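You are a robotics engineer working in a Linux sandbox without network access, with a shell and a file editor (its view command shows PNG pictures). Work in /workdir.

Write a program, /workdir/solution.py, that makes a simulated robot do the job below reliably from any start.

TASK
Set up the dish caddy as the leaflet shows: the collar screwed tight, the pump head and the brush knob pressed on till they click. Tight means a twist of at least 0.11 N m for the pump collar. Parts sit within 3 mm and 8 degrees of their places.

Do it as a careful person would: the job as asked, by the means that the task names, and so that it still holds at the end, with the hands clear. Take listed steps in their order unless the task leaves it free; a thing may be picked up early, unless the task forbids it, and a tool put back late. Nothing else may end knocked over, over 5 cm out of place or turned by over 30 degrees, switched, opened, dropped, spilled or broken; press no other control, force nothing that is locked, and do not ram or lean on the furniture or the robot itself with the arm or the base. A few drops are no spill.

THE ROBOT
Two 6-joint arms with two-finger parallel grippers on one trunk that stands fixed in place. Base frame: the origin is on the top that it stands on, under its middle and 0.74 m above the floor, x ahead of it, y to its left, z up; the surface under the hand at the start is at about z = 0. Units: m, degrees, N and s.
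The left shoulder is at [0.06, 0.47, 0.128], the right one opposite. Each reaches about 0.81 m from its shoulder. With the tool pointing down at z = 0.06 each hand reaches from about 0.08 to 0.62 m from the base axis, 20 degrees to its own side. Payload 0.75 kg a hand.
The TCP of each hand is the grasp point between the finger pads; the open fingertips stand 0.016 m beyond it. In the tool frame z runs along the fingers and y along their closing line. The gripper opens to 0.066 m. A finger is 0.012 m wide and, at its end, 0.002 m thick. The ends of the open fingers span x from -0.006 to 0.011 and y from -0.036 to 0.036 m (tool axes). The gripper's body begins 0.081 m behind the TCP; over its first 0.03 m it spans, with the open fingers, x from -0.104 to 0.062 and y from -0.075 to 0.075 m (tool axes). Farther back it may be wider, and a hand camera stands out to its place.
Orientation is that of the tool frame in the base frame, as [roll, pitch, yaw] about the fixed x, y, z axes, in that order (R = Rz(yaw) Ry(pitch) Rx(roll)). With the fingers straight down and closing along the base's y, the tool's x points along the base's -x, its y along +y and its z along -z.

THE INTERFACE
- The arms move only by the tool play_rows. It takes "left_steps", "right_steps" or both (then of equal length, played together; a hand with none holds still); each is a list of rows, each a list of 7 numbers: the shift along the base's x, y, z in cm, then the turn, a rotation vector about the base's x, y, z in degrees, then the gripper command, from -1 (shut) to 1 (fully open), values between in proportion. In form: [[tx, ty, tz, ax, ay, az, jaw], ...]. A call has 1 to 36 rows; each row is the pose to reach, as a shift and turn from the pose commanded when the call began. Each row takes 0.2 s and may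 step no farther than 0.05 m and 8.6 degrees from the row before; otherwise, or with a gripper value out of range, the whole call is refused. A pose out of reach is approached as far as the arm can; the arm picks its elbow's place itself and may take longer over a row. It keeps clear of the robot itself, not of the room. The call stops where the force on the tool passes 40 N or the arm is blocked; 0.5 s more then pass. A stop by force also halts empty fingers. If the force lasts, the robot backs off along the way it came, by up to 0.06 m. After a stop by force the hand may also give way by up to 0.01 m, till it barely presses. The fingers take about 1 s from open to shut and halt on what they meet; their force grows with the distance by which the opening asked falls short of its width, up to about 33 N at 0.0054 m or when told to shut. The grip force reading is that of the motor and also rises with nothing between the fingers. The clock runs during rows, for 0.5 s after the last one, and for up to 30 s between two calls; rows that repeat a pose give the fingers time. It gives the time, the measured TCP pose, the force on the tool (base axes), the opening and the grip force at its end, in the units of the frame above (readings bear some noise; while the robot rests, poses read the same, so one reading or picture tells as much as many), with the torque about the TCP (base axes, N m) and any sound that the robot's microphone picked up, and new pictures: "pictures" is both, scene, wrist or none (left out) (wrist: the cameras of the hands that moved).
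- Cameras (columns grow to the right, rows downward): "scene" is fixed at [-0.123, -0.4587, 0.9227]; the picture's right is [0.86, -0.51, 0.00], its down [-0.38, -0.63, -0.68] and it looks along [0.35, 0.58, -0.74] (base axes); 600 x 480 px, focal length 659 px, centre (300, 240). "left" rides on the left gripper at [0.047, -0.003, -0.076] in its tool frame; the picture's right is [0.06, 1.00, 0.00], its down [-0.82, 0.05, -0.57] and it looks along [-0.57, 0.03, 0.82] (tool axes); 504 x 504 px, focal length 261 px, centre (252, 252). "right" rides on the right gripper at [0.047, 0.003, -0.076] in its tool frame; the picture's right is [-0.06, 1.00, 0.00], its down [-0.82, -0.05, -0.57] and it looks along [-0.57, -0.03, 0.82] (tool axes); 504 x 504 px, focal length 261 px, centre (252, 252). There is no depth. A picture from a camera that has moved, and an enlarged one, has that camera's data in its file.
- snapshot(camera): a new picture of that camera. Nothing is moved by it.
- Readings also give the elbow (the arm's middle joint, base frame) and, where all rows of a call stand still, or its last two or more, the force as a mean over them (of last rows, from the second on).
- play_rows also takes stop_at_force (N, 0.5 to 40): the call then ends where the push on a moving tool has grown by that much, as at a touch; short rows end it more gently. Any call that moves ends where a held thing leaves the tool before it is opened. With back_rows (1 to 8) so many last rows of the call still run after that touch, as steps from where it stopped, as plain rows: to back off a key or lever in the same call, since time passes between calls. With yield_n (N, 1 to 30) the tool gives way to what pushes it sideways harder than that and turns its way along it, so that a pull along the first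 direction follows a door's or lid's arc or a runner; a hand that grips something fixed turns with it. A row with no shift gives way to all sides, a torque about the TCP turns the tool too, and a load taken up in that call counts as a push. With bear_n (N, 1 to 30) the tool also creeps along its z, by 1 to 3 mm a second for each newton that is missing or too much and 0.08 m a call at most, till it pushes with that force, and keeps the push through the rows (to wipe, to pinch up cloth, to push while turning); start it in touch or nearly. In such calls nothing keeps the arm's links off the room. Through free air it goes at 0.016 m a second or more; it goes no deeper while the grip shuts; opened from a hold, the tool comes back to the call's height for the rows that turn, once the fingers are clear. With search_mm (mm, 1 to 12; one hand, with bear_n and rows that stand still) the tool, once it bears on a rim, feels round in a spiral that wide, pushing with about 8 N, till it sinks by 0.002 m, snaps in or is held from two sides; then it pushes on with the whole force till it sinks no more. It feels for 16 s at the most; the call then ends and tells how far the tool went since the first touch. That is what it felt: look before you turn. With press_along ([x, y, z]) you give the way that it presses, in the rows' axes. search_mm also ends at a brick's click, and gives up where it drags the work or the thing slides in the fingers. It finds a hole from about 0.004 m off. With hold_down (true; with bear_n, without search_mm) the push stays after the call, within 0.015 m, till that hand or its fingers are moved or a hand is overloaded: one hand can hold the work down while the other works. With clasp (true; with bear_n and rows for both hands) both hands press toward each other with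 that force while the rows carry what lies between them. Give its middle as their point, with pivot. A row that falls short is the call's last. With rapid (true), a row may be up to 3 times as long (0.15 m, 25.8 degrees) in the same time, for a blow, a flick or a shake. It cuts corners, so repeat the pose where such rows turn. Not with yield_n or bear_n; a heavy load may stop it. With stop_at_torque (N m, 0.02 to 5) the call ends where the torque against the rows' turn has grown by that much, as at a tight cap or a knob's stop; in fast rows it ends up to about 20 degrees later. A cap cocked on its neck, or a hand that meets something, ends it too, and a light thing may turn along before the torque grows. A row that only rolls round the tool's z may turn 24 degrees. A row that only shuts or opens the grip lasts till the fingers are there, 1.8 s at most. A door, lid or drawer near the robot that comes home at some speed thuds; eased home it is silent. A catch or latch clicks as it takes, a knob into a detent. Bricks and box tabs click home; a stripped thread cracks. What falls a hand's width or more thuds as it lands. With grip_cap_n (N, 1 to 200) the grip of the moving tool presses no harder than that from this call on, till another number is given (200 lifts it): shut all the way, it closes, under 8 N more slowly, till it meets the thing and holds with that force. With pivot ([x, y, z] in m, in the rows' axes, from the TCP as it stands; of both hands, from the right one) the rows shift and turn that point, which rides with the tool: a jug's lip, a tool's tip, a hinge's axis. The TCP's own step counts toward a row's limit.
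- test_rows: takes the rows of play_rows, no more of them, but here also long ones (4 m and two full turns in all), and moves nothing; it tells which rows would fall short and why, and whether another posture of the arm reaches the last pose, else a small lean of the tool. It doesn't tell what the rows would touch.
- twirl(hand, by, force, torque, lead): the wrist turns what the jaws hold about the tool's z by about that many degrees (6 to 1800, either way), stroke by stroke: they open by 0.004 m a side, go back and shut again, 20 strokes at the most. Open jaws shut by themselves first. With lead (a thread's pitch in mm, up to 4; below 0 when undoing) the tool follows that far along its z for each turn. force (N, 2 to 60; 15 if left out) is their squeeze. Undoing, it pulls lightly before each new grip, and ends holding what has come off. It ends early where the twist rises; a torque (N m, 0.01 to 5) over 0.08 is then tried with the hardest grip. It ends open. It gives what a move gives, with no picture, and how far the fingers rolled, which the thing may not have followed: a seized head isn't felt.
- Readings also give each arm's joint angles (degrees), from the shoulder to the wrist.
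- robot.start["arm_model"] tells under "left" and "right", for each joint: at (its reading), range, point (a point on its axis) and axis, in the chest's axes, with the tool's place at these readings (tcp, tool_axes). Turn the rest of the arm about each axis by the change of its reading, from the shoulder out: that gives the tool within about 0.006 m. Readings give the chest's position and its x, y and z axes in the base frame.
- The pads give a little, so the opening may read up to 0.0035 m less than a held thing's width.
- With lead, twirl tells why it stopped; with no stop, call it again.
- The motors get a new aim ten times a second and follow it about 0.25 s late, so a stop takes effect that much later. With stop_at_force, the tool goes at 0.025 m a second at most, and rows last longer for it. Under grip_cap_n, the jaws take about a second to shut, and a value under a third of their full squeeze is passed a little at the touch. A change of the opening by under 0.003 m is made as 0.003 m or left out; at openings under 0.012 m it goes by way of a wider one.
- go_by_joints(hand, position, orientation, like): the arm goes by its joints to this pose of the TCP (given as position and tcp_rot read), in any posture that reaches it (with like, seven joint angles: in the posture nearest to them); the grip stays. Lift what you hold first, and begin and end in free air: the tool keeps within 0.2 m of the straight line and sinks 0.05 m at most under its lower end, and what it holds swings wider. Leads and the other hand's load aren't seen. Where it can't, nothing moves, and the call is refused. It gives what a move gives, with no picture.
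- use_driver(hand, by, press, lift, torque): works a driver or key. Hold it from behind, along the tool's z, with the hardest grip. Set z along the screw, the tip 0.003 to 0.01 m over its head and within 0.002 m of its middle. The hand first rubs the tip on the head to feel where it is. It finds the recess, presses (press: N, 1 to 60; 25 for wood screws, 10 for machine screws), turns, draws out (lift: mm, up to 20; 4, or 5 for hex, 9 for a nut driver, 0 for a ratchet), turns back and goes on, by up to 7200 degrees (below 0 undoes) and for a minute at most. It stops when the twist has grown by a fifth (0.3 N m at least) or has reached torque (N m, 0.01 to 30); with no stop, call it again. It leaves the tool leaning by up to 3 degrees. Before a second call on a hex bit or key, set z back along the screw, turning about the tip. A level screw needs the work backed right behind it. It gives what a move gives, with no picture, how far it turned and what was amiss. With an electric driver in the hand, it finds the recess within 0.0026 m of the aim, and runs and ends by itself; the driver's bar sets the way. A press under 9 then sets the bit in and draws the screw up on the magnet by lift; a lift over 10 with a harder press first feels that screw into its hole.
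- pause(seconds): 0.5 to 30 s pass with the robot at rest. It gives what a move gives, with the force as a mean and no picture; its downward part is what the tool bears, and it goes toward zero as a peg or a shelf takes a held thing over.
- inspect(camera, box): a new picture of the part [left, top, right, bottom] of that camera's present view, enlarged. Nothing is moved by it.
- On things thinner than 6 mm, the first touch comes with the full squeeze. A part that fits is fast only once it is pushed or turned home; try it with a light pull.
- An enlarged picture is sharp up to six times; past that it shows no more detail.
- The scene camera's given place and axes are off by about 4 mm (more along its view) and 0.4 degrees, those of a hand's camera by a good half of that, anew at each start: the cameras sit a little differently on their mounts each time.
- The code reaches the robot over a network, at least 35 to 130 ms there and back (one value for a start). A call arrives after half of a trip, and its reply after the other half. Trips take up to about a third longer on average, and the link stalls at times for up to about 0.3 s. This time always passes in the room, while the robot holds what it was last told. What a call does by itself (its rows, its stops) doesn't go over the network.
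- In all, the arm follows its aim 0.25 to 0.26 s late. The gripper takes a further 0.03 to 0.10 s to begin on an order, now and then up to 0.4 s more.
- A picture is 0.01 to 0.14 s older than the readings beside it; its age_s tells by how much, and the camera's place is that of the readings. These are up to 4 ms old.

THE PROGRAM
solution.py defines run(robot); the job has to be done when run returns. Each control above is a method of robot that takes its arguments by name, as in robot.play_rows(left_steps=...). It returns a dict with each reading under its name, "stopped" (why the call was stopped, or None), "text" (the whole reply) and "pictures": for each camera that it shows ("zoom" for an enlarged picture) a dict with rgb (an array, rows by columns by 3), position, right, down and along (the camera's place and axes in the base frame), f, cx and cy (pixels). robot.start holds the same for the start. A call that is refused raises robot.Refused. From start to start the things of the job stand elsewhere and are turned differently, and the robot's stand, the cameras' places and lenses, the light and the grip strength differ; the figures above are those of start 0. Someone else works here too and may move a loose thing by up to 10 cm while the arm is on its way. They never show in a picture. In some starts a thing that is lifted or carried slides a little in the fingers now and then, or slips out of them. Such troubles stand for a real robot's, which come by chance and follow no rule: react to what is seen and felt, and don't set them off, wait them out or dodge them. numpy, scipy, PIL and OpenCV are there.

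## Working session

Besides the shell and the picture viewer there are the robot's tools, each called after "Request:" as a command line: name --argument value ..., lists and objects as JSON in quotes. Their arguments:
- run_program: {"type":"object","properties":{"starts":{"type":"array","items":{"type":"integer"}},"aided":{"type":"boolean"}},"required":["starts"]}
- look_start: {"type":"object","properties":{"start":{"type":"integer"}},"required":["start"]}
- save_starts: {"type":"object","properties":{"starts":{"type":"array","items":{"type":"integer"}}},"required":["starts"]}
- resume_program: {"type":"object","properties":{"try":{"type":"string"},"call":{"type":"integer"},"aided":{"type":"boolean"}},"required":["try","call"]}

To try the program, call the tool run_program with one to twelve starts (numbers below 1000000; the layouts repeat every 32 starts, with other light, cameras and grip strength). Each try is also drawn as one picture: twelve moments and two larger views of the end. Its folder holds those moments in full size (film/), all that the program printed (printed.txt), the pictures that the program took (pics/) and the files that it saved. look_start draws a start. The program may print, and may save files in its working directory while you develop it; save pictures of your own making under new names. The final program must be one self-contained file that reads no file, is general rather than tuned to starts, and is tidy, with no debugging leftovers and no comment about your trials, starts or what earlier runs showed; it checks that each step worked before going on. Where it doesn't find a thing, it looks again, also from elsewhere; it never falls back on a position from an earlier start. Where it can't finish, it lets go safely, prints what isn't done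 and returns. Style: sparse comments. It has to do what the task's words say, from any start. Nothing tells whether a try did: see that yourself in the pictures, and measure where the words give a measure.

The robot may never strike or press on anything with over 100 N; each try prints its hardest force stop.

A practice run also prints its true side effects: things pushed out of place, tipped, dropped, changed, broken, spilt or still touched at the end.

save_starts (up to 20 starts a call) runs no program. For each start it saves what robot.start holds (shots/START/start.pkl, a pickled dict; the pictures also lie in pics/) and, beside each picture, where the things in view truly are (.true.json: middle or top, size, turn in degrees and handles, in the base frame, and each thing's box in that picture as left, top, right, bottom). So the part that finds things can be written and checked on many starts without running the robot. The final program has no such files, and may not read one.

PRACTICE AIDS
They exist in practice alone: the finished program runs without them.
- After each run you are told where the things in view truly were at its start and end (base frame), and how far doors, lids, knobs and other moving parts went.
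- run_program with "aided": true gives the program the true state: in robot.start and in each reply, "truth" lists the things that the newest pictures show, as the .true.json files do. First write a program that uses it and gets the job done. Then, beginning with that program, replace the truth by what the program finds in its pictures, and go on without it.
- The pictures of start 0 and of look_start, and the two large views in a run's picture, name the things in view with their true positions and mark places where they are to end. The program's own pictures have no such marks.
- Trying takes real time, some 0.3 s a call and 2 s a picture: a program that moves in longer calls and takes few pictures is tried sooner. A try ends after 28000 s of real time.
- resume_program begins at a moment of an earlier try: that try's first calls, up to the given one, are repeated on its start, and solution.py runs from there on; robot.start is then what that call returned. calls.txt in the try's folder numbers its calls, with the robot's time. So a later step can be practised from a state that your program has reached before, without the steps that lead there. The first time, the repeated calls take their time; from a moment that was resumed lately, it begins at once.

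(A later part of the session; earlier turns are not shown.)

```bash
cd /workdir && cat src/h_job.py
```

```text
from g_scene import *  #dev


# --------------------------------------------------------------------- job

class Step:
    """One step of the leaflet; lengths in mm.

    The part goes to seat (x, z) on its base and passes a rim at each of the heights in gates.
    It is gripped across width with the fingertips at height tip, at one of yaws.
    """

    def __init__(self, name, base, seat, gates, tip, width, force, yaws=range(0, 360, 15), lean=36, clicks=False):
        self.name, self.base, self.seat = name, base, pose((seat[0] * MM, 0, seat[1] * MM))
        self.gates, self.tip, self.width, self.force = np.array(gates) * MM, tip * MM, width * MM, force
        self.yaws, self.lean, self.clicks = np.array(yaws) * DEG, lean * DEG, clicks
        self.wide, self.ajar = min(self.width + 0.024, OPEN), self.width + 0.007
        self.hover = SHAPES[name].height - self.tip + 0.03


STEPS = (
    Step("bottle", "caddy", (-64, 6), [28], 58, 50, 33, (0, 90, 180, 270)),
    Step("pump", "bottle", (0, 13), [90], 95, 12, 25, lean=24),
    Step("collar", "pump", (0, 86), [34, 10], 3, 32.5, 25, lean=18),
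    Step("head", "pump", (0, 110.5), [10], 3, 21, 60, (70, 90, 110, 250, 270, 290), lean=18, clicks=True),
    Step("cup", "caddy", (4, 20), [14], 16, 54, 15, lean=24),
    Step("brush", "cup", (0, 3), [23], 25, 44, 20, lean=24),
    Step("knob", "brush", (0, 36.5), [9], 5, 34, 60, lean=18, clicks=True),
    Step("basket", "caddy", (68, 6), [28], 31, 38, 15, (90, 270)),
    Step("sponge", "basket", (0, 3), [43], 48, 28, 4, (90, 270)),
)
LEANS = np.arange(-36, 37, 6) * DEG
NUDGES = np.array([(0, 0, 0), (0, 0, 0), (1.2, 0, 0), (-1.2, 0, 0), (0, 1.2, 0), (0, -1.2, 0)]) * MM
PITCH, THREAD = 3.3 * MM, 730 * DEG
FIRM, TIGHT = 0.17, 0.27  # readings in N m, which include the wrist's own friction
EASY = 3.5


class Seat(Frame):
    """Where a part is to go: on a base, or on the table."""

    def __init__(self, T, base=None, gates=(0.0,)):
        super().__init__(T, base)
        self.gates = gates


class Plan:
    """A grasp in the part's frame, and the turn of the part on its seat that goes with it."""

    def __init__(self, cost, grasp, spin):
        self.cost, self.grasp, self.spin = cost, grasp, spin


class Job(Scene):

    def __init__(self, robot):
        super().__init__(robot)
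        self.done, self.turned = [], 0.0

    def seat(self, step):
        base, T = self.things[step.base], step.seat
        if step.name == "head":
            T = T @ pose(yaw=yaw_of(self.things["caddy"].world()) - yaw_of(base.world()))
        return Seat(T, base, step.gates)

    def lift_for(self, thing):
        if not thing.parent:
            return 0.015
        return thing.parent.world()[2, 3] + thing.parent.shape.height - thing.world()[2, 3] + 0.008

    def plan(self, arm, step, seat):
        thing, obstacles = self.things[step.name], self.obstacles(self.things[step.name])
        leans = LEANS[np.abs(LEANS) < step.lean + DEG] if seat.parent else LEANS
        grasps = np.array([grasp_pose(step.tip, yaw, lean) for yaw in step.yaws for lean in leans])
        taking, giving = thing.world() @ grasps, seat.world() @ grasps
        take = posture_costs(arm, [(taking, step.wide), (back(taking, step.hover / 2), step.wide),
                                   (back(taking, step.hover), step.wide),
                                   (up(taking, self.lift_for(thing)), step.width)], obstacles)
        give = posture_costs(arm, [(giving, step.ajar), (back(giving, step.hover), step.ajar),
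                                   (up(giving, seat.gates[0] + 0.016), step.width)], obstacles)
        shape = len(step.yaws), len(leans)
        cost = take.reshape(shape)[:, None] + give.reshape(shape) + (leans / (24 * DEG)) ** 2
        turns = step.yaws[:, None] - step.yaws
        if thing.part.symmetry:
            cost[np.abs(wrap(turns, 2 * np.pi / thing.part.symmetry)) > DEG] = np.inf
        i, j, k = np.unravel_index(cost.argmin(), cost.shape)
        plan = Plan(cost.min(), grasps[i * shape[1] + k], -turns[i, j])
        plan.info = np.round([cost.min(), step.yaws[i] / DEG, step.yaws[j] / DEG, leans[k] / DEG], 1)  #dev
        return plan

    def spots(self, arm, thing):
        """Free places on the table that this arm and the left one reach well, the nearest first."""
        cells = grid((0.26, 0.22), (0.14, 0.26), 0.02, 0.0).reshape(-1, 3)
        room = np.min([other.shape.distance(apply(inv(other.world()), cells + (0, 0, 0.01)))
                       for other in self.obstacles(thing)], axis=0) - thing.shape.radius
        reaches = np.array([np.hypot(*(cells - each.shoulder)[:, :2].T) for each in (arm, self.left)])
        cost = (np.linalg.norm(cells - thing.world()[:3, 3], axis=1) - 3 * room.clip(max=0.06)
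                + 4 * (reaches - 0.48).clip(0).sum(axis=0) + 4 * (0.25 - reaches[1]).clip(0))
        cost[room < 0.02], spots = np.inf, []
        while len(spots) < 4 and np.isfinite(cost.min()):
            cell = cells[cost.argmin()]
            cost[np.linalg.norm(cells - cell, axis=1) < 0.06] = np.inf
            spots.append(cell)
        return spots

    def relays(self, step):
        """Ways to set the part down nearer first, each as (cost, arm, seat)."""
        thing = self.things[step.name]
        for arm in self.arms:
            for spot in self.spots(arm, thing):
                bearing = np.arctan2(*(spot - self.left.shoulder)[1::-1])
                for yaw in (0, 45, 90, 135) if thing.part.symmetry == 2 else (0, 180):
                    seat = Seat(pose(spot, yaw=bearing + yaw * DEG))
                    first = self.plan(arm, step, seat)
                    if np.isfinite(first.cost):
                        place, thing.T = thing.T, seat.T @ pose(yaw=first.spin)
                        second = self.plan(self.left, step, self.seat(step))
                        thing.T = place
                        yield first.cost / 2 + second.cost + (2 if arm is self.right else 1), arm, seat

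    def bring_nearer(self, step):
        thing, direct = self.things[step.name], self.plan(self.left, step, self.seat(step))
        if direct.cost < EASY or thing.parent:
            return
        cost, arm, seat = min(self.relays(step), key=lambda relay: relay[0], default=(np.inf, None, None))
        dev_note("relay?", direct.cost, cost, arm and arm.side, seat and seat.T[:2, 3] / MM)  #dev
        if cost >= direct.cost:
            return
        if arm is self.right:
            self.park(self.left)
            self.prepare(arm, thing)
        self.put(arm, step, seat, self.pick(arm, step, seat))
        self.release(arm, step, seat)
        if arm is self.right:
            self.park(arm)

    def prepare(self, arm, thing):
        """Calibrate the second arm on the thing that it is to fetch."""
        if arm.mount is None:
            self.measure_mount(arm)
        arm.error = np.zeros(18)
        self.gauge(arm, [self.view_from(arm, self.overhead(arm, thing.T[:3, 3], 0.17, roll))
                         for roll in (-100, 0, 100)], thing)

    def sight(self, arm, thing):
        """Look at a thing, and at what it stands on; returns whether that is still where it was."""
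        view, marks = self.look(arm)
        root = thing.chain()[-1]
        if max(marks.get(thing, 0), marks.get(root, 0)) > CONVINCING + 0.1:
            return view, True
        was = root.T
        if root.parent is None and self.identify([root.name], [view], was[:2, 3], (0.12, 0.12)):
            marks = self.fit(arm, view)
            if max(marks.get(thing, 0), marks.get(root, 0)) > CONVINCING:
                return view, np.linalg.norm(root.T[:3, 3] - was[:3, 3]) < 0.012
        root.T = was
        self.search_for(root.name)
        return view, False

    def search_for(self, name):
        if self.right.mount is not None:
            self.park(self.right)
        self.find(name)

    def pick(self, arm, step, seat):
        thing = self.things[step.name]
        arm.opening = step.wide
        for _ in range(3):
            plan = self.plan(arm, step, seat)
            dev_note("plan", step.name, plan.info)  #dev
            if not np.isfinite(plan.cost):
                raise Trouble("there is no way to grip it")
            self.go(arm, back(thing.world() @ plan.grasp, step.hover), 0.08)
            if self.sight(arm, thing)[1]:
                break
            if arm is self.right:
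                raise Trouble("it has been moved")
        else:
            raise Trouble("it doesn't show clearly")
        target = thing.world() @ plan.grasp
        arm.move(back(target, step.hover - 0.02), within=1.5 * MM)
        arm.move(target, within=MM)
        self.close(arm, step)
        lift = self.lift_for(thing)
        thing.attach(arm.hand)
        arm.held, arm.hold = thing, arm.width
        thing.T = pose((0, -self.grip_offset(thing, plan), 0)) @ thing.T
        self.look(arm)
        dev_note("in hand", untwist(plan.grasp @ thing.T) / spread(1, 1, 1, 1))  #dev
        arm.move(up(arm.hand.world(), lift))
        return plan.spin

    @staticmethod
    def close(arm, step):
        arm.grip(0, grip_cap_n=step.force)
        arm.grip(0)
        dev_note("gripped", arm.width / MM, arm.reply[arm.side + "_grasp_force"])  #dev
        if not -0.004 - 0.006 * (step.name == "sponge") < arm.width - step.width < 0.003:
            raise Trouble("the grip missed it")

    @staticmethod
    def grip_offset(thing, plan):
        """How far the gripped point was off the middle between the fingers."""
        return apply(thing.T, apply(plan.grasp, PAD))[1]

    def check_slide(self, arm, view):
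        """Find the held part again, wherever it has slid to between the fingers."""
        about = pose(PAD)
        slides = sorted(itertools.product((0, -4, 4), (0, -4, 4, 8), (0, -8, 8)), key=np.linalg.norm)
        starts = [about @ pose((x * MM, 0, z * MM), turn((0, a * DEG, 0))) @ inv(about) @ arm.held.T
                  for x, z, a in slides]
        mark = self.refit(view, arm.held, starts)
        dev_note("slide", round(100 * mark), untwist(arm.held.T @ inv(starts[0])) / spread(1, 1, 1, 1))  #dev

    def over(self, arm, seat, height, nudge=0.0):
        """The tool pose that has the held part this far above the seat."""
        thing = arm.held
        spin = yaw_of(inv(seat.world()) @ thing.world())
        if thing.part.symmetry:
            spin -= wrap(spin, 2 * np.pi / thing.part.symmetry)
        return seat.world() @ pose(np.add((0, 0, height), nudge), yaw=spin) @ inv(thing.T)

    def height_over(self, arm, seat):
        return (inv(seat.world()) @ arm.held.world())[2, 3]

    def line_up(self, arm, seat, height, nudge):
        for _ in range(4):
            target, foot = self.over(arm, seat, height, nudge), arm.held.T[:3, 3]
            arm.move(target, within=0.6 * MM, point=foot)
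            self.look(arm)
            off = arm.miss(self.over(arm, seat, height, nudge), arm.held.T[:3, 3])
            dev_note("offer", height / MM, off / MM)  #dev
            if np.hypot(*off[:2]) < 0.9 * MM:
                return

    def lower(self, arm, seat, gate, end, nudge):
        """Feel the way down through a gate; returns the height that the part has come to."""
        aim = reached = self.height_over(arm, seat)
        while aim > (end if end > 0 else -0.009) and not arm.clicked:
            lag = reached - aim
            if lag > (0.002 if reached < 0.002 else 0.004):
                break
            free = lag < 0.002 and aim < gate - 0.002
            aim = max(aim - 0.01, end) if free and aim > end + 0.003 else min(aim - 0.003, gate - 0.001)
            arm.follow(arm.line(self.over(arm, seat, aim, nudge), 0.006))
            reached = self.height_over(arm, seat)
            dev_note("down", aim / MM, arm.miss(self.over(arm, seat, aim), arm.held.T[:3, 3]) / MM, np.array(arm.reply[arm.side + "_force"]))  #dev
        return reached

    def put(self, arm, step, seat, spin):
        """Carry the held part over its seat and let it down until it rests there."""
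        thing, top = arm.held, seat.gates[0]
        for _ in range(3):
            self.go(arm, seat.world() @ pose((0, 0, top + 0.014), yaw=spin) @ inv(thing.T), 0.03)
            view, in_place = self.sight(arm, seat.parent) if seat.parent else (self.look(arm)[0], True)
            if in_place:
                break
        else:
            raise Trouble(f"the {seat.parent.name} doesn't show clearly")
        self.check_slide(arm, view)
        arm.clicked = False
        for nudge in NUDGES:
            for gate, end in zip(seat.gates, [*(np.array(seat.gates[1:]) + 0.006), 0.0]):
                self.line_up(arm, seat, gate + 0.004, nudge)
                reached = self.lower(arm, seat, gate, end, nudge)
                if reached > end + 0.0035:
                    break
            self.check_slide(arm, self.look(arm)[0])
            dev_note("rests at", reached / MM, self.height_over(arm, seat) / MM)  #dev
            if arm.clicked or max(reached, self.height_over(arm, seat) - MM) < 0.0035:
                return
            arm.move(up(arm.hand.world(), top + 0.006 - self.height_over(arm, seat)))
        raise Trouble("it doesn't go in")

    def press(self, arm, target, deepest):
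        """Push straight down past a pose until the part under the hand clicks."""
        nudge = np.zeros(3)
        for depth in np.arange(0.004, deepest, 0.002):
            if arm.clicked or arm.push > 32:
                break
            arm.follow(arm.line(shifted(target, nudge - (0, 0, depth)), 0.006))
            nudge[:2] -= 0.6 * arm.miss(target)[:2]
            dev_note("press", depth / MM, arm.miss(target) / MM, np.array(arm.reply[arm.side + "_force"]))  #dev

    def press_on_top(self, arm, thing):
        """Press a part home with the shut fingertips."""
        grasps = np.array([grasp_pose(thing.shape.height, yaw * DEG, 0) for yaw in range(0, 360, 30)])
        poses = thing.world() @ grasps
        cost = posture_costs(arm, [(poses, 0.0), (up(poses, 0.03), 0.0)], self.obstacles(thing))
        arm.opening = 0.03
        self.go(arm, up(poses[cost.argmin()], 0.03), 0.03)
        if not self.sight(arm, thing)[1]:
            raise Trouble("the caddy has been moved")
        target = thing.world() @ grasps[cost.argmin()]
        arm.grip(0.002, grip_cap_n=200)
        arm.move(up(target, 0.005), within=0.8 * MM)
        arm.clicked = False
        self.press(arm, target, 0.018)
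        arm.move(up(target, 0.04))
        arm.grip(0.03)

    def release(self, arm, step, seat):
        thing = arm.held
        arm.follow([arm.q])
        thing.attach(seat.parent)
        thing.T = seat.T @ pose(yaw=yaw_of(inv(seat.T) @ thing.T)) if seat.parent else levelled(thing.T)
        arm.held = None
        arm.grip(step.ajar, grip_cap_n=200)
        arm.move(back(arm.hand.world(), step.hover))

    def sits(self, arm, thing, home):
        """Whether a new picture shows the thing at that pose on its base."""
        thing.T = thing.home = home
        view = self.look(arm)[0]
        starts = [home @ pose((0, 0, z)) for z in (0, 0.004, 0.008, 0.014, 0.028)]
        mark, found = self.refit(view, thing, starts, spread(1, 2, 2, 2)), thing.T
        off = untwist(inv(home) @ found)
        dev_note("sits?", thing.name, round(100 * mark), off / spread(1, 1, 1, 1))  #dev
        if mark > DOUBTFUL and np.linalg.norm(off[:3]) < 0.0035 and np.linalg.norm(off[3:5]) < 6 * DEG:
            thing.T = thing.home = home @ pose(yaw=off[5])
            return True
        thing.home = None
        return False

    def confirm(self, arm, thing, home):
        if self.sits(arm, thing, home):
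            return
        height = max(0.17, (thing.parent.world() @ home)[2, 3] + 0.1)
        for roll in (-90, 90):
            self.go(arm, self.overhead(arm, thing.parent.world()[:3, 3], height, roll))
            if self.sits(arm, thing, home):
                return
        raise Trouble("it doesn't sit right")

    def wrench(self, arm, roll, sink=0.0):
        """The tool pose that grips the collar with the wrist rolled to that angle."""
        place = (self.things["pump"].world() @ STEPS[2].seat)[:3, 3]
        T = pose(place - (0, 0, sink)) @ grasp_pose(-0.004, 0, 0, PAD * (0, 1, 1))
        return T @ pose(yaw=roll - arm.joints(T @ inv(arm.hand.T))[5])

    def roll(self, arm, end, sink=0.0):
        rolls = np.linspace(arm.q[5], end, int(abs(end - arm.q[5]) / (6 * DEG)) + 2)[1:]
        arm.follow([arm.joints(self.wrench(arm, roll, sink) @ inv(arm.hand.T)) for roll in rolls])

    def sweep(self, arm, opening):
        """The longest run of wrist angles that is free round the collar."""
        rolls = np.arange(-156, 157, 12) * DEG
        poses = np.array([self.wrench(arm, roll) for roll in rolls])
        clear = clearance(poses, opening, self.obstacles(self.things["collar"], self.things["pump"])) > 0.003
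        runs, _ = ndimage.label(clear & arm.allows(arm.joints(poses)))
        rolls = rolls[runs == np.bincount(runs, runs > 0).argmax()]
        if len(rolls) < 4 or not runs.any():
            raise Trouble("there is no room to turn it")
        return rolls[0], rolls[-1]

    def stroke(self, arm, first, last):
        """Turn the gripped collar on, in small steps near the thread's end; returns whether it is tight."""
        roll, firm = first, 0
        while roll < last or firm:
            by = 3 * DEG if firm else 6 * DEG if self.turned > THREAD - 75 * DEG else 24 * DEG
            roll, self.turned = roll + by, self.turned + by
            self.roll(arm, roll, MM + PITCH * (roll - first) / (2 * np.pi))
            dev_note("turn", round(self.turned / DEG), round(100 * arm.twist), arm.push, arm.miss(self.wrench(arm, roll)) / MM)  #dev
            firm = firm + 1 if arm.twist > FIRM else 0
            if arm.twist > TIGHT or firm > 3:
                return True
        return False

    def screw(self, arm, step):
        collar, opening = self.things["collar"], step.width + 0.012
        first, last = self.sweep(arm, opening)
        arm.opening = opening
        self.go(arm, back(self.wrench(arm, first), 0.05), 0.03)
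        while self.turned < 2 * THREAD:
            if not self.sight(arm, collar)[1]:
                raise Trouble("the caddy has been moved")
            arm.move(self.wrench(arm, first), within=0.6 * MM)
            self.close(arm, step)
            tight = self.stroke(arm, first, last - 12 * DEG)
            arm.grip(opening, grip_cap_n=200)
            collar.T = collar.home = up(step.seat, -PITCH * min(self.turned, THREAD) / (2 * np.pi))
            if tight:
                arm.move(back(arm.hand.world(), 0.05))
                return self.confirm(arm, collar, up(step.seat, -PITCH * THREAD / (2 * np.pi)))
            self.roll(arm, first)
        raise Trouble("it doesn't come tight")

    def do(self, step):
        arm = self.left
        if step.name not in self.things:
            self.find("holder" if step.name == "pump" else step.name)
        thing = self.things[step.name]
        if thing.home is None or thing.parent is not self.things[step.base]:
            self.bring_nearer(step)
            seat = self.seat(step)
            self.put(arm, step, seat, self.pick(arm, step, seat))
            if step.clicks:
                self.press(arm, self.over(arm, seat, 0.0), 0.011)
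            self.release(arm, step, seat)
            self.confirm(arm, thing, thing.T)
        if step.name == "collar":
            self.screw(arm, step)
        if step.clicks and not arm.clicked:
            self.press_on_top(arm, thing)
            self.confirm(arm, thing, thing.home)
            if not arm.clicked:
                raise Trouble("it doesn't click")

    def let_go(self, arm, step):
        """Get the hand empty and clear after a trouble."""
        thing = arm.held
        if arm.has_lost_hold():
            thing.attach(None)
            thing.T, arm.held = levelled(thing.T), None
        if arm.held:
            arm.move(up(arm.hand.world(), 0.01))
            if thing.name == "pump":
                seat = Seat(IN_HOLDER, self.things["holder"], [0.038])
            else:
                seat = Seat(pose(self.spots(arm, thing)[0], yaw=yaw_of(thing.world())))
            self.put(arm, step, seat, yaw_of(inv(seat.world()) @ thing.world()))
            self.release(arm, step, seat)
        else:
            arm.grip(max(arm.width + 0.007, step.ajar), grip_cap_n=200)
            arm.move(back(arm.hand.world(), 0.03))

    def attempt(self, step):
        for _ in range(5):
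            try:
                self.do(step)
                self.done.append(step.name)
                return
            except Trouble as trouble:
                print(f"{step.name}: {trouble}")
            for arm in self.arms:
                if arm.hand.world()[2, 3] < 0.27:
                    self.let_go(arm, step)
            self.park(self.right)
        raise Trouble(f"the {step.name} could not be fitted")


def run(robot):
    robot = dev_wrap(robot)  #dev
    job = Job(robot)
    DEV_JOB.append(job)  #dev
    try:
        job.survey(SURVEY)
        dev_survey(job)  #dev
        for step in STEPS:
            job.attempt(step)
    except Trouble as trouble:
        print("Stopped:", trouble)
    job.park(job.left)
    missing = [step.name for step in STEPS if step.name not in job.done]
    print("Not done: " + ", ".join(missing) if missing else "The caddy is set up.")
    dev_save(job)  #dev
```

```bash
cd /workdir && cat src/c_vision.py src/d_parts.py src/e_detect.py
```

```text
from a_geometry import *  #dev


# ------------------------------------------------------------------ vision

FINGER_OUTLINE = np.array([[15.0, 15.4, -15], [8.7, 1.6, 16.5], [8.7, 0, 16.5],
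                           [-1.2, 0, 16.6], [-21.9, 5.8, -40]]) * MM
FINGER_BULK = np.array([[-1.2, 0, 16.6], [8.7, 0, 16.5], [8.7, 1.7, 16.5], [-1.2, 1.7, 16.6],
                        [-23, 5.5, -42], [22, 5.5, -42], [20, 27, -42], [-23, 27, -42],
                        [-22, 5.5, -65], [26, 5.5, -52], [26, 34, -42], [26, 90, -52]]) * MM


def grid(centre, half, cell, z):
    x, y = (c + np.arange(-round(h / cell), round(h / cell) + 1) * cell for c, h in zip(centre, half))
    return np.stack(np.meshgrid(x, y, [z]), axis=-1)[:, :, 0]


class View:
    """A picture and the frame of its camera."""

    def __init__(self, picture, camera, opening=None):
        self.rgb, self.f, self.camera = picture["rgb"], picture["f"], camera
        self.centre = np.array([picture["cx"], picture["cy"]]) - 0.5
        self.image = cv2.GaussianBlur(self.rgb.astype(np.float32), (0, 0), 0.6)
        self.opening, self.range = opening, 1.6 if opening is None else 0.62
        self.clear = np.ones(self.rgb.shape[:2], np.uint8)
        if opening is not None:
            self.mask_fingers()
        self.grey = self.table_grey()

    def mask_fingers(self):
        self.clear[:] = 1
        for side in (1, -1):
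            corners = (FINGER_BULK + (0, self.opening / 2, 0)) * (1, side, 1)
            pixels = self.project(apply(inv(self.camera.T), corners))
            cv2.fillConvexPoly(self.clear, cv2.convexHull(np.round(pixels).astype(np.int32)), 0)
        margin = 2 * int(1.5 + self.f / 260) + 1
        self.clear = cv2.erode(self.clear, np.ones((margin, margin), np.uint8))

    def project(self, points):
        return points[..., :2] / np.maximum(points[..., 2:], 1e-3) * self.f + self.centre

    def pixels(self, points):
        return self.project(apply(inv(self.camera.world()), points))

    def shows(self, pixels):
        h, w = self.clear.shape
        x, y = np.moveaxis(np.round(np.clip(pixels, 0, (w - 1, h - 1))).astype(int), -1, 0)
        return (x > 2) & (y > 2) & (x < w - 3) & (y < h - 3) & (self.clear[y, x] > 0)

    def sample(self, pixels):
        pixels = pixels.astype(np.float32)
        return cv2.remap(self.image, pixels[..., 0], pixels[..., 1], cv2.INTER_CUBIC,
                         borderMode=cv2.BORDER_REPLICATE)

    def colours(self, pixels):
        """Chroma and log brightness, taken against the grey of the table."""
        colour = np.maximum(self.sample(pixels) + 4, 1) / (self.grey + 4)
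        total = colour.sum(axis=-1, keepdims=True)
        return np.concatenate([-np.diff(colour, axis=-1) / total, np.log(total / 3)], axis=-1)

    def table_grey(self):
        pixels = self.pixels(grid((0.22, 0.2), (0.24, 0.36), 0.008, 0.0)).reshape(-1, 2)
        colour = self.sample(pixels[None])[0][self.shows(pixels)]
        colour = colour[(np.ptp(colour, axis=1) < 0.2 * colour.max(axis=1)) & (colour.max(axis=1) > 70)]
        return np.median(colour, axis=0) if len(colour) > 20 else np.array([150.0, 148, 140])

    def normals(self, T, edges):
        pixels = self.project(apply(T, edges[:, :3]))
        along = unit(self.project(apply(T, edges[:, :3] + edges[:, 3:6] * 1e-4)) - pixels)
        return pixels, np.c_[along[:, 1], -along[:, 0]]

    def slopes(self, pixels, normal, offsets):
        """The change of colour across each edge sample, at these offsets along its normal."""
        line = pixels[:, None] + normal[:, None] * offsets[None, :, None]
        along = np.c_[-normal[:, 1], normal[:, 0]][:, None]
        profile = sum(self.sample(line + k * along) for k in (-1.2, 0, 1.2)) / 3
        return profile[:, 2:] - profile[:, :-2], profile[:, 1:-1]


def peak(strength, score, offsets):
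    """Place and height of the best local maximum in each row."""
    is_peak = (strength[:, 1:-1] >= strength[:, :-2]) & (strength[:, 1:-1] > strength[:, 2:])
    score = score[:, 1:-1] * is_peak
    k, rows = score.argmax(axis=1) + 1, np.arange(len(score))
    a, b, c = strength[rows, k - 1], strength[rows, k], strength[rows, k + 1]
    place = offsets[k] + np.clip(0.25 * (a - c) / np.minimum(a - 2 * b + c, -1e-6), -0.25, 0.25)
    return place, b * (score.max(axis=1) > 0)


class Match:
    """Edge samples of a frame, each with the line in the picture that it should lie on."""

    def __init__(self, view, frame, points, targets, normal, weight):
        self.view, self.frame, self.points = view, frame, points
        self.targets, self.normal, self.weight = targets, normal, weight

    def residuals(self):
        in_camera = apply(inv(self.view.camera.world()) @ self.frame.world(), self.points)
        return np.sum((self.view.project(in_camera) - self.targets) * self.normal, axis=1), in_camera

    def linearise(self, columns, size):
        error, p = self.residuals()
        slope = np.c_[self.normal, -np.sum(self.normal * p[:, :2], axis=1) / p[:, 2]] * self.view.f / p[:, 2:]
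        J = np.zeros((len(error), size))
        for sign, frame in ((1, self.frame), (-1, self.view.camera)):
            for link in frame.chain():
                if link.unknown in columns:
                    T = inv(link.world()) @ self.view.camera.world()
                    push = slope @ T[:3, :3].T
                    J[:, columns[link.unknown]] += sign * np.c_[push, np.cross(apply(T, p), push)] @ link.sensitivity()
        return error, J

    def support(self, tolerance=0.8):
        """The weight of the samples that lie on an edge in the picture."""
        return np.sum(self.weight * np.exp(-(self.residuals()[0] / tolerance) ** 2))


def visible_edges(view, thing, others):
    T, eye = thing.world(), view.camera.world()[:3, 3]
    edges = thing.shape.edges(apply(inv(T), eye))
    in_camera = apply(inv(view.camera.world()) @ T, edges[:, :3])
    edges = edges[view.shows(view.project(in_camera)) & (in_camera[:, 2] > 0.02)]
    for other in dict.fromkeys([thing, *others]):
        if len(edges):
            back = inv(other.world())
            edges = edges[~other.shape.hides(apply(back @ T, edges[:, :3]), apply(back, eye))]
    return edges


def match_edges(view, frame, edges, reach):
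    pixels, normal = view.normals(inv(view.camera.world()) @ frame.world(), edges)
    offsets = np.arange(-np.ceil(reach) - 1, np.ceil(reach) + 1.01, 0.5)
    strength = np.linalg.norm(view.slopes(pixels, normal, offsets)[0], axis=2)
    offsets = offsets[1:-1]
    place, height = peak(strength, np.sqrt(strength) * np.exp(-(offsets / reach) ** 2), offsets)
    targets = pixels + normal * place[:, None]
    weight = edges[:, 6] * np.clip((height - 2) / 10, 0, 1) * view.shows(targets)
    return Match(view, frame, edges[:, :3], targets, normal, weight)


def solve(matches, priors, scale, rounds=2):
    """Correct the unknowns, each given with its prior mean and spread, so that the matches agree."""
    stiffness = np.concatenate([sigma for _, sigma in priors.values()]) ** -2.0
    ends = np.cumsum([0] + [len(sigma) for _, sigma in priors.values()])
    columns = {unknown: slice(a, b) for unknown, a, b in zip(priors, ends, ends[1:])}
    for _ in range(rounds):
        H = np.diag(stiffness)
        b = stiffness * np.concatenate([unknown.deviation(mean) for unknown, (mean, _) in priors.items()])
        for match in matches:
            error, J = match.linearise(columns, len(b))
            weight = match.weight / (1 + (error / scale) ** 2) ** 2
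            H += J.T @ (J * weight[:, None])
            b += J.T @ (weight * error)
        step = np.linalg.solve(H, -b)
        for unknown, column in columns.items():
            unknown.correct(step[column])


def refine(sightings, priors, reaches):
    """Fit edges given as (view, frame, samples), narrowing the search step by step."""
    for reach in reaches:
        matches = [match_edges(view, frame, edges, reach) for view, frame, edges in sightings]
        solve(matches, priors, reach / 2)
    return matches


def placement(picture):
    axes = np.array([picture["right"], picture["down"], picture["along"]]).T
    return pose(picture["position"], Rotation.from_matrix(axes).as_matrix())


def finger_edges(opening):
    """The fingers' outline, directed so that the normals point off the fingers."""
    edges = []
    for side in (1, -1):
        a, b, _, _, e = corners = (FINGER_OUTLINE + (0, opening / 2, 0)) * (1, side, 1)
        for start, end, n in ((b, a, 14), (corners[3], corners[2], 6), (e, corners[3], 20)):
            edges.append(segment(start + (end - start) * 0.06, end - (end - start) * 0.06, n)
                         * [1, 1, 1, side, side, side, 1])
    return np.vstack(edges)


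def find_mount(pictures, nominal):
    """Where the camera sits on the hand, from the fingers in (picture, opening) pairs."""
    hand = Frame(np.eye(4))
    camera = Frame(nominal, hand)
    views = [(View(picture, camera), finger_edges(opening)) for picture, opening in pictures]
    for reach in (16, 10, 6, 3, 2, 2):
        matches = []
        for view, edges in views:
            pixels, normal = view.normals(inv(camera.T), edges)
            offsets = np.arange(-reach - 1, reach + 1.01, 0.5)
            slope, colour = view.slopes(pixels, normal, offsets)
            rise = slope.mean(axis=2) * (colour.mean(axis=2) - slope.mean(axis=2) / 2 < 120)
            place, height = peak(rise, np.maximum(rise, 0), offsets[1:-1])
            matches.append(Match(view, hand, edges[:, :3], pixels + normal * place[:, None], normal,
                                 np.clip(height / 25, 0, 1) ** 2))
        solve(matches, {camera: (nominal, spread(4, 4, 0.45, 0.45))}, max(0.5, reach * 0.3), 3)
    return camera.T
from c_vision import *  #dev


# ------------------------------------------------------------------- parts

def well(at, floor, top, *section):
    return Loft(ring(floor, *section, edge=0), ring(top, *section), ring(top + 5, *section, edge=0),
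                at=(at, 0), hole=True)


SHAPES = {
    "caddy": Shape(Loft(ring(0, 11, 97.7, 46.8, 0), ring(34, 10.4, 97.7, 46.8), sides=0),
                   well(-64, 6, 34, 4.5, 25.5, 25.5), well(4, 20, 34, 27.5), well(68, 6, 34, 3.4, 19.5, 38.5),
                   step=3),
    "bottle": Shape(Loft(ring(1.5, 4.8, 24.8, 24.8, 0.5), ring(86.7, 4.8, 24.8, 24.8)),
                    Loft(ring(86.7, 12.3, edge=0.3), ring(102.8, 12.3)), well(0, 20, 102.8, 8.3), step=3),
    "holder": Shape(Loft(ring(0, 22, edge=0.5), ring(45.9, 22)), well(0, 8, 45.9, 4.5)),
    "pump": Shape(Loft(ring(0, 2.9, edge=0), ring(64, 2.9, edge=0), ring(70.5, 7.7, edge=0.5), ring(91, 7.7, edge=0)),
                  Loft(ring(91, 12.3, edge=0), ring(92.2, 12.3)),
                  Loft(ring(92.2, 6, edge=0), ring(110.3, 6, edge=0.5)),
                  Loft(ring(110.3, 4, edge=0), ring(120, 4, edge=0.5))),
    "collar": Shape(Loft(ring(0, 16.1, edge=0.7), ring(15.7, 16.1)), well(0, -1, 15.7, 6.2)),
    "head": Shape(Loft(ring(0, 10.5, edge=0.5), ring(17.5, 10.4)),
                  Loft(ring(12, 1, 3.5, 13.5, 0.3), ring(16.3, 1, 3.5, 13.5), at=(0, -21.6))),
    "cup": Shape(Loft(ring(1.5, 27, edge=0.5), ring(25.8, 27)), well(0, 3, 25.8, 23.6)),
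    "brush": Shape(Loft(ring(0, 20, edge=0), ring(23.5, 20, edge=0), sides=0),
                   Loft(ring(23.5, 22), ring(34.4, 22), ring(36.5, 20.2, edge=0)),
                   Loft(ring(36.5, 6, edge=0.5), ring(45.3, 6, edge=0.5))),
    "knob": Shape(Loft(ring(1.5, 16.8, edge=0.7), ring(18.2, 16.8, edge=0), ring(25.7, 14.2))),
    "basket": Shape(Loft(ring(1.5, 3, 18.9, 37.9, 0.5), ring(45.9, 3, 18.9, 37.9)), well(0, 3, 45.9, 1, 16.9, 35.9)),
    "sponge": Shape(Loft(ring(1.5, 3.2, 13.8, 32.7, 0.5), ring(70.1, 3.2, 13.8, 32.7))),
}


class Part:
    """What a part looks like from above.

    face is the height of its top outline in mm, tint its red-green and green-blue
    chroma, shade its log brightness against the table with the spread of that, and
    symmetry how many times it repeats in a full turn (0 for a round one).
    """

    def __init__(self, name, face, tint, shade, symmetry):
        self.name, self.shape, self.face = name, SHAPES[name], face * MM
        self.tint, self.shade, self.symmetry = np.array(tint), shade, symmetry

    def likeness(self, colours):
        size = np.linalg.norm(self.tint)
        along = self.tint / size
        off = colours[..., :2] - self.tint
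        chi = ((off @ along / (0.014 + 0.25 * size)) ** 2 + (off @ (-along[1], along[0]) / (0.016 + 0.1 * size)) ** 2
               + ((colours[..., 2] - self.shade[0]) / self.shade[1]) ** 2)
        return (1 + chi / 4) ** -2


PARTS = {part.name: part for part in (
    Part("caddy", 34, (-0.055, -0.027), (-0.1, 0.6), 1),
    Part("bottle", 86.7, (0.21, 0.11), (-0.5, 0.5), 4),
    Part("holder", 45.9, (0.085, 0.115), (-0.12, 0.4), 0),
    Part("pump", 92.2, (-0.001, -0.006), (0.2, 0.3), 0),
    Part("collar", 15.7, (-0.002, -0.016), (-0.95, 0.4), 0),
    Part("head", 17, (-0.003, -0.016), (0.3, 0.3), 1),
    Part("cup", 25.8, (-0.003, -0.007), (0.05, 0.5), 0),
    Part("brush", 34.4, (0.067, 0.119), (0.0, 0.35), 0),
    Part("knob", 24, (-0.2, 0.107), (-0.22, 0.4), 0),
    Part("basket", 45.9, (-0.004, -0.013), (-0.15, 0.6), 2),
    Part("sponge", 70.1, (0.183, 0.2), (-0.18, 0.35), 2),
)}


IN_HOLDER = pose((0, 0, 8 * MM))


class Thing(Frame):
    """A part at its place; home is the pose that its seat holds it in, if it is on one."""

    def __init__(self, name, T, parent=None):
        super().__init__(T, parent)
        self.name, self.part, self.shape = name, PARTS[name], SHAPES[name]
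        self.home = T if parent else None

    def attach(self, parent):
        super().attach(parent)
        self.home = None
from d_parts import *  #dev


# --------------------------------------------------------------- detection

ABOVE = np.array([0, 0, 10.0])


class Stencil:
    """The outline and the footprint of a part in a resting pose, seen from straight above."""

    def __init__(self, part, rest, level, symmetry):
        self.part, self.rest, self.level, self.symmetry = part, rest, level, symmetry
        shape, eye = part.shape, apply(inv(rest), ABOVE)
        self.cell = 3 * MM if shape.radius > 0.08 else 1.5 * MM
        edges = shape.edges(eye)
        edges = edges[~shape.hides(edges[:, :3], eye)]
        points, along = apply(rest, edges[:, :3]), edges[:, 3:6] @ rest[:3, :3].T
        self.points, self.angles = points[:, :2], np.arctan2(along[:, 0], -along[:, 1])
        self.weights = edges[:, 6] * np.exp(-((points[:, 2] - level) / 0.008) ** 2) * np.hypot(*along[:, :2].T)
        self.reach = np.hypot(*apply(rest, shape.skin)[:, :2].T).max()
        cells = grid((0, 0), (self.reach, self.reach), self.cell, -MM).reshape(-1, 3)
        self.footprint = cells[shape.hides(apply(inv(rest), cells), eye), :2]
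        count = int(2 * np.pi * self.reach / (3 * self.cell) / symmetry) if symmetry else 1
        self.yaws = np.arange(count) * 2 * np.pi / count / max(symmetry, 1)

    def kernel(self, points, values, yaw):
        half = int(self.reach / self.cell) + 2
        x, y = np.round(points @ pose(yaw=yaw)[:2, :2].T / self.cell).astype(int).T + half
        kernel = np.zeros((2 * half + 1, 2 * half + 1), np.float32)
        np.add.at(kernel, (y, x), values)
        return kernel

    def search(self, view, centre, half, count=3):
        """The poses in this patch of the table where the part fits best."""
        cells = grid(centre, np.add(half, self.reach), self.cell, self.level)
        pixels = view.pixels(cells)
        seen = view.shows(pixels) & (np.linalg.norm(cells - view.camera.world()[:3, 3], axis=2) < view.range)
        likeness = (self.part.likeness(view.colours(pixels)) * seen).astype(np.float32)
        likely = cv2.blur(likeness, (7, 7)) > 0.4
        if not likely.any():
            return []
        border = int(2 * self.reach / self.cell)
        window = tuple(slice(max(k.min() - border, 0), k.max() + border) for k in np.nonzero(likely))
        cells, pixels, seen, likeness = cells[window], pixels[window], seen[window], likeness[window]
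        fields = edge_directions(view.sample(pixels), seen)
        best, best_yaw = np.zeros(seen.shape, np.float32), np.zeros(seen.shape)
        for yaw in self.yaws:
            angles = 2 * (self.angles + yaw)
            outline = sum(correlate(field, self.kernel(self.points, self.weights * wave(angles), yaw))
                          for field, wave in zip(fields, (np.cos, np.sin))) / self.weights.sum()
            score = outline * correlate(likeness, self.kernel(self.footprint, 1 / len(self.footprint), yaw))
            best_yaw[score > best] = yaw
            best = np.maximum(best, score)
        best *= np.all(np.abs(cells[..., :2] - centre) <= half, axis=2)
        peaks = np.argwhere((best == ndimage.maximum_filter(best, 9)) & (best > max(0.04, 0.4 * best.max())))
        peaks = sorted(map(tuple, peaks), key=lambda k: -best[k])[:count]
        return [pose((*cells[k][:2], 0), yaw=best_yaw[k]) @ self.rest for k in peaks]

    def colour_fit(self, view, T):
        flat = T @ inv(self.rest)
        pixels = view.pixels(apply(flat, np.c_[self.footprint, np.full(len(self.footprint), self.level)]))
        seen = view.shows(pixels)
        return self.part.likeness(view.colours(pixels[None])[0])[seen].sum() / max(seen.sum(), 1), seen.mean()


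def correlate(image, kernel):
    return cv2.filter2D(image, -1, kernel, borderType=cv2.BORDER_CONSTANT)


def edge_directions(image, seen):
    """Cosine and sine of twice the gradient's direction, fading out on faint edges."""
    dx, dy = (cv2.Sobel(image, -1, *order) / 8 for order in ((1, 0), (0, 1)))
    xx, yy, xy = (dx * dx).sum(axis=2), (dy * dy).sum(axis=2), (dx * dy).sum(axis=2)
    scale = cv2.erode(seen.astype(np.float32), np.ones((3, 3))) / (xx + yy + 80)
    return [cv2.GaussianBlur(field * scale, (0, 0), 0.7) for field in (xx - yy, 2 * xy)]


STANDING = {name: Stencil(part, np.eye(4), part.face, part.symmetry) for name, part in PARTS.items()}


def judge(view, thing, stencil, others=(), freedom=spread(4, 2, 0.5, 6)):
    """Fit a supposed thing to the picture; returns how well it agrees and how much of it shows."""
    colour, seen = stencil.colour_fit(view, thing.world())
    if seen < 0.3:
        return 0.0, 0.0
    edges = visible_edges(view, thing, others)
    if len(edges) < 12:
        return 0.0, 0.0
    size = view.f * 0.004 / np.linalg.norm(thing.world()[:3, 3] - view.camera.world()[:3, 3])
    match, = refine([(view, thing, edges)], {thing: (thing.T, freedom)}, (size + 1.5, size / 2 + 1.5, 2))
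    return match.support() / edges[:, 6].sum() * np.sqrt(stencil.colour_fit(view, thing.world())[0]), seen
```

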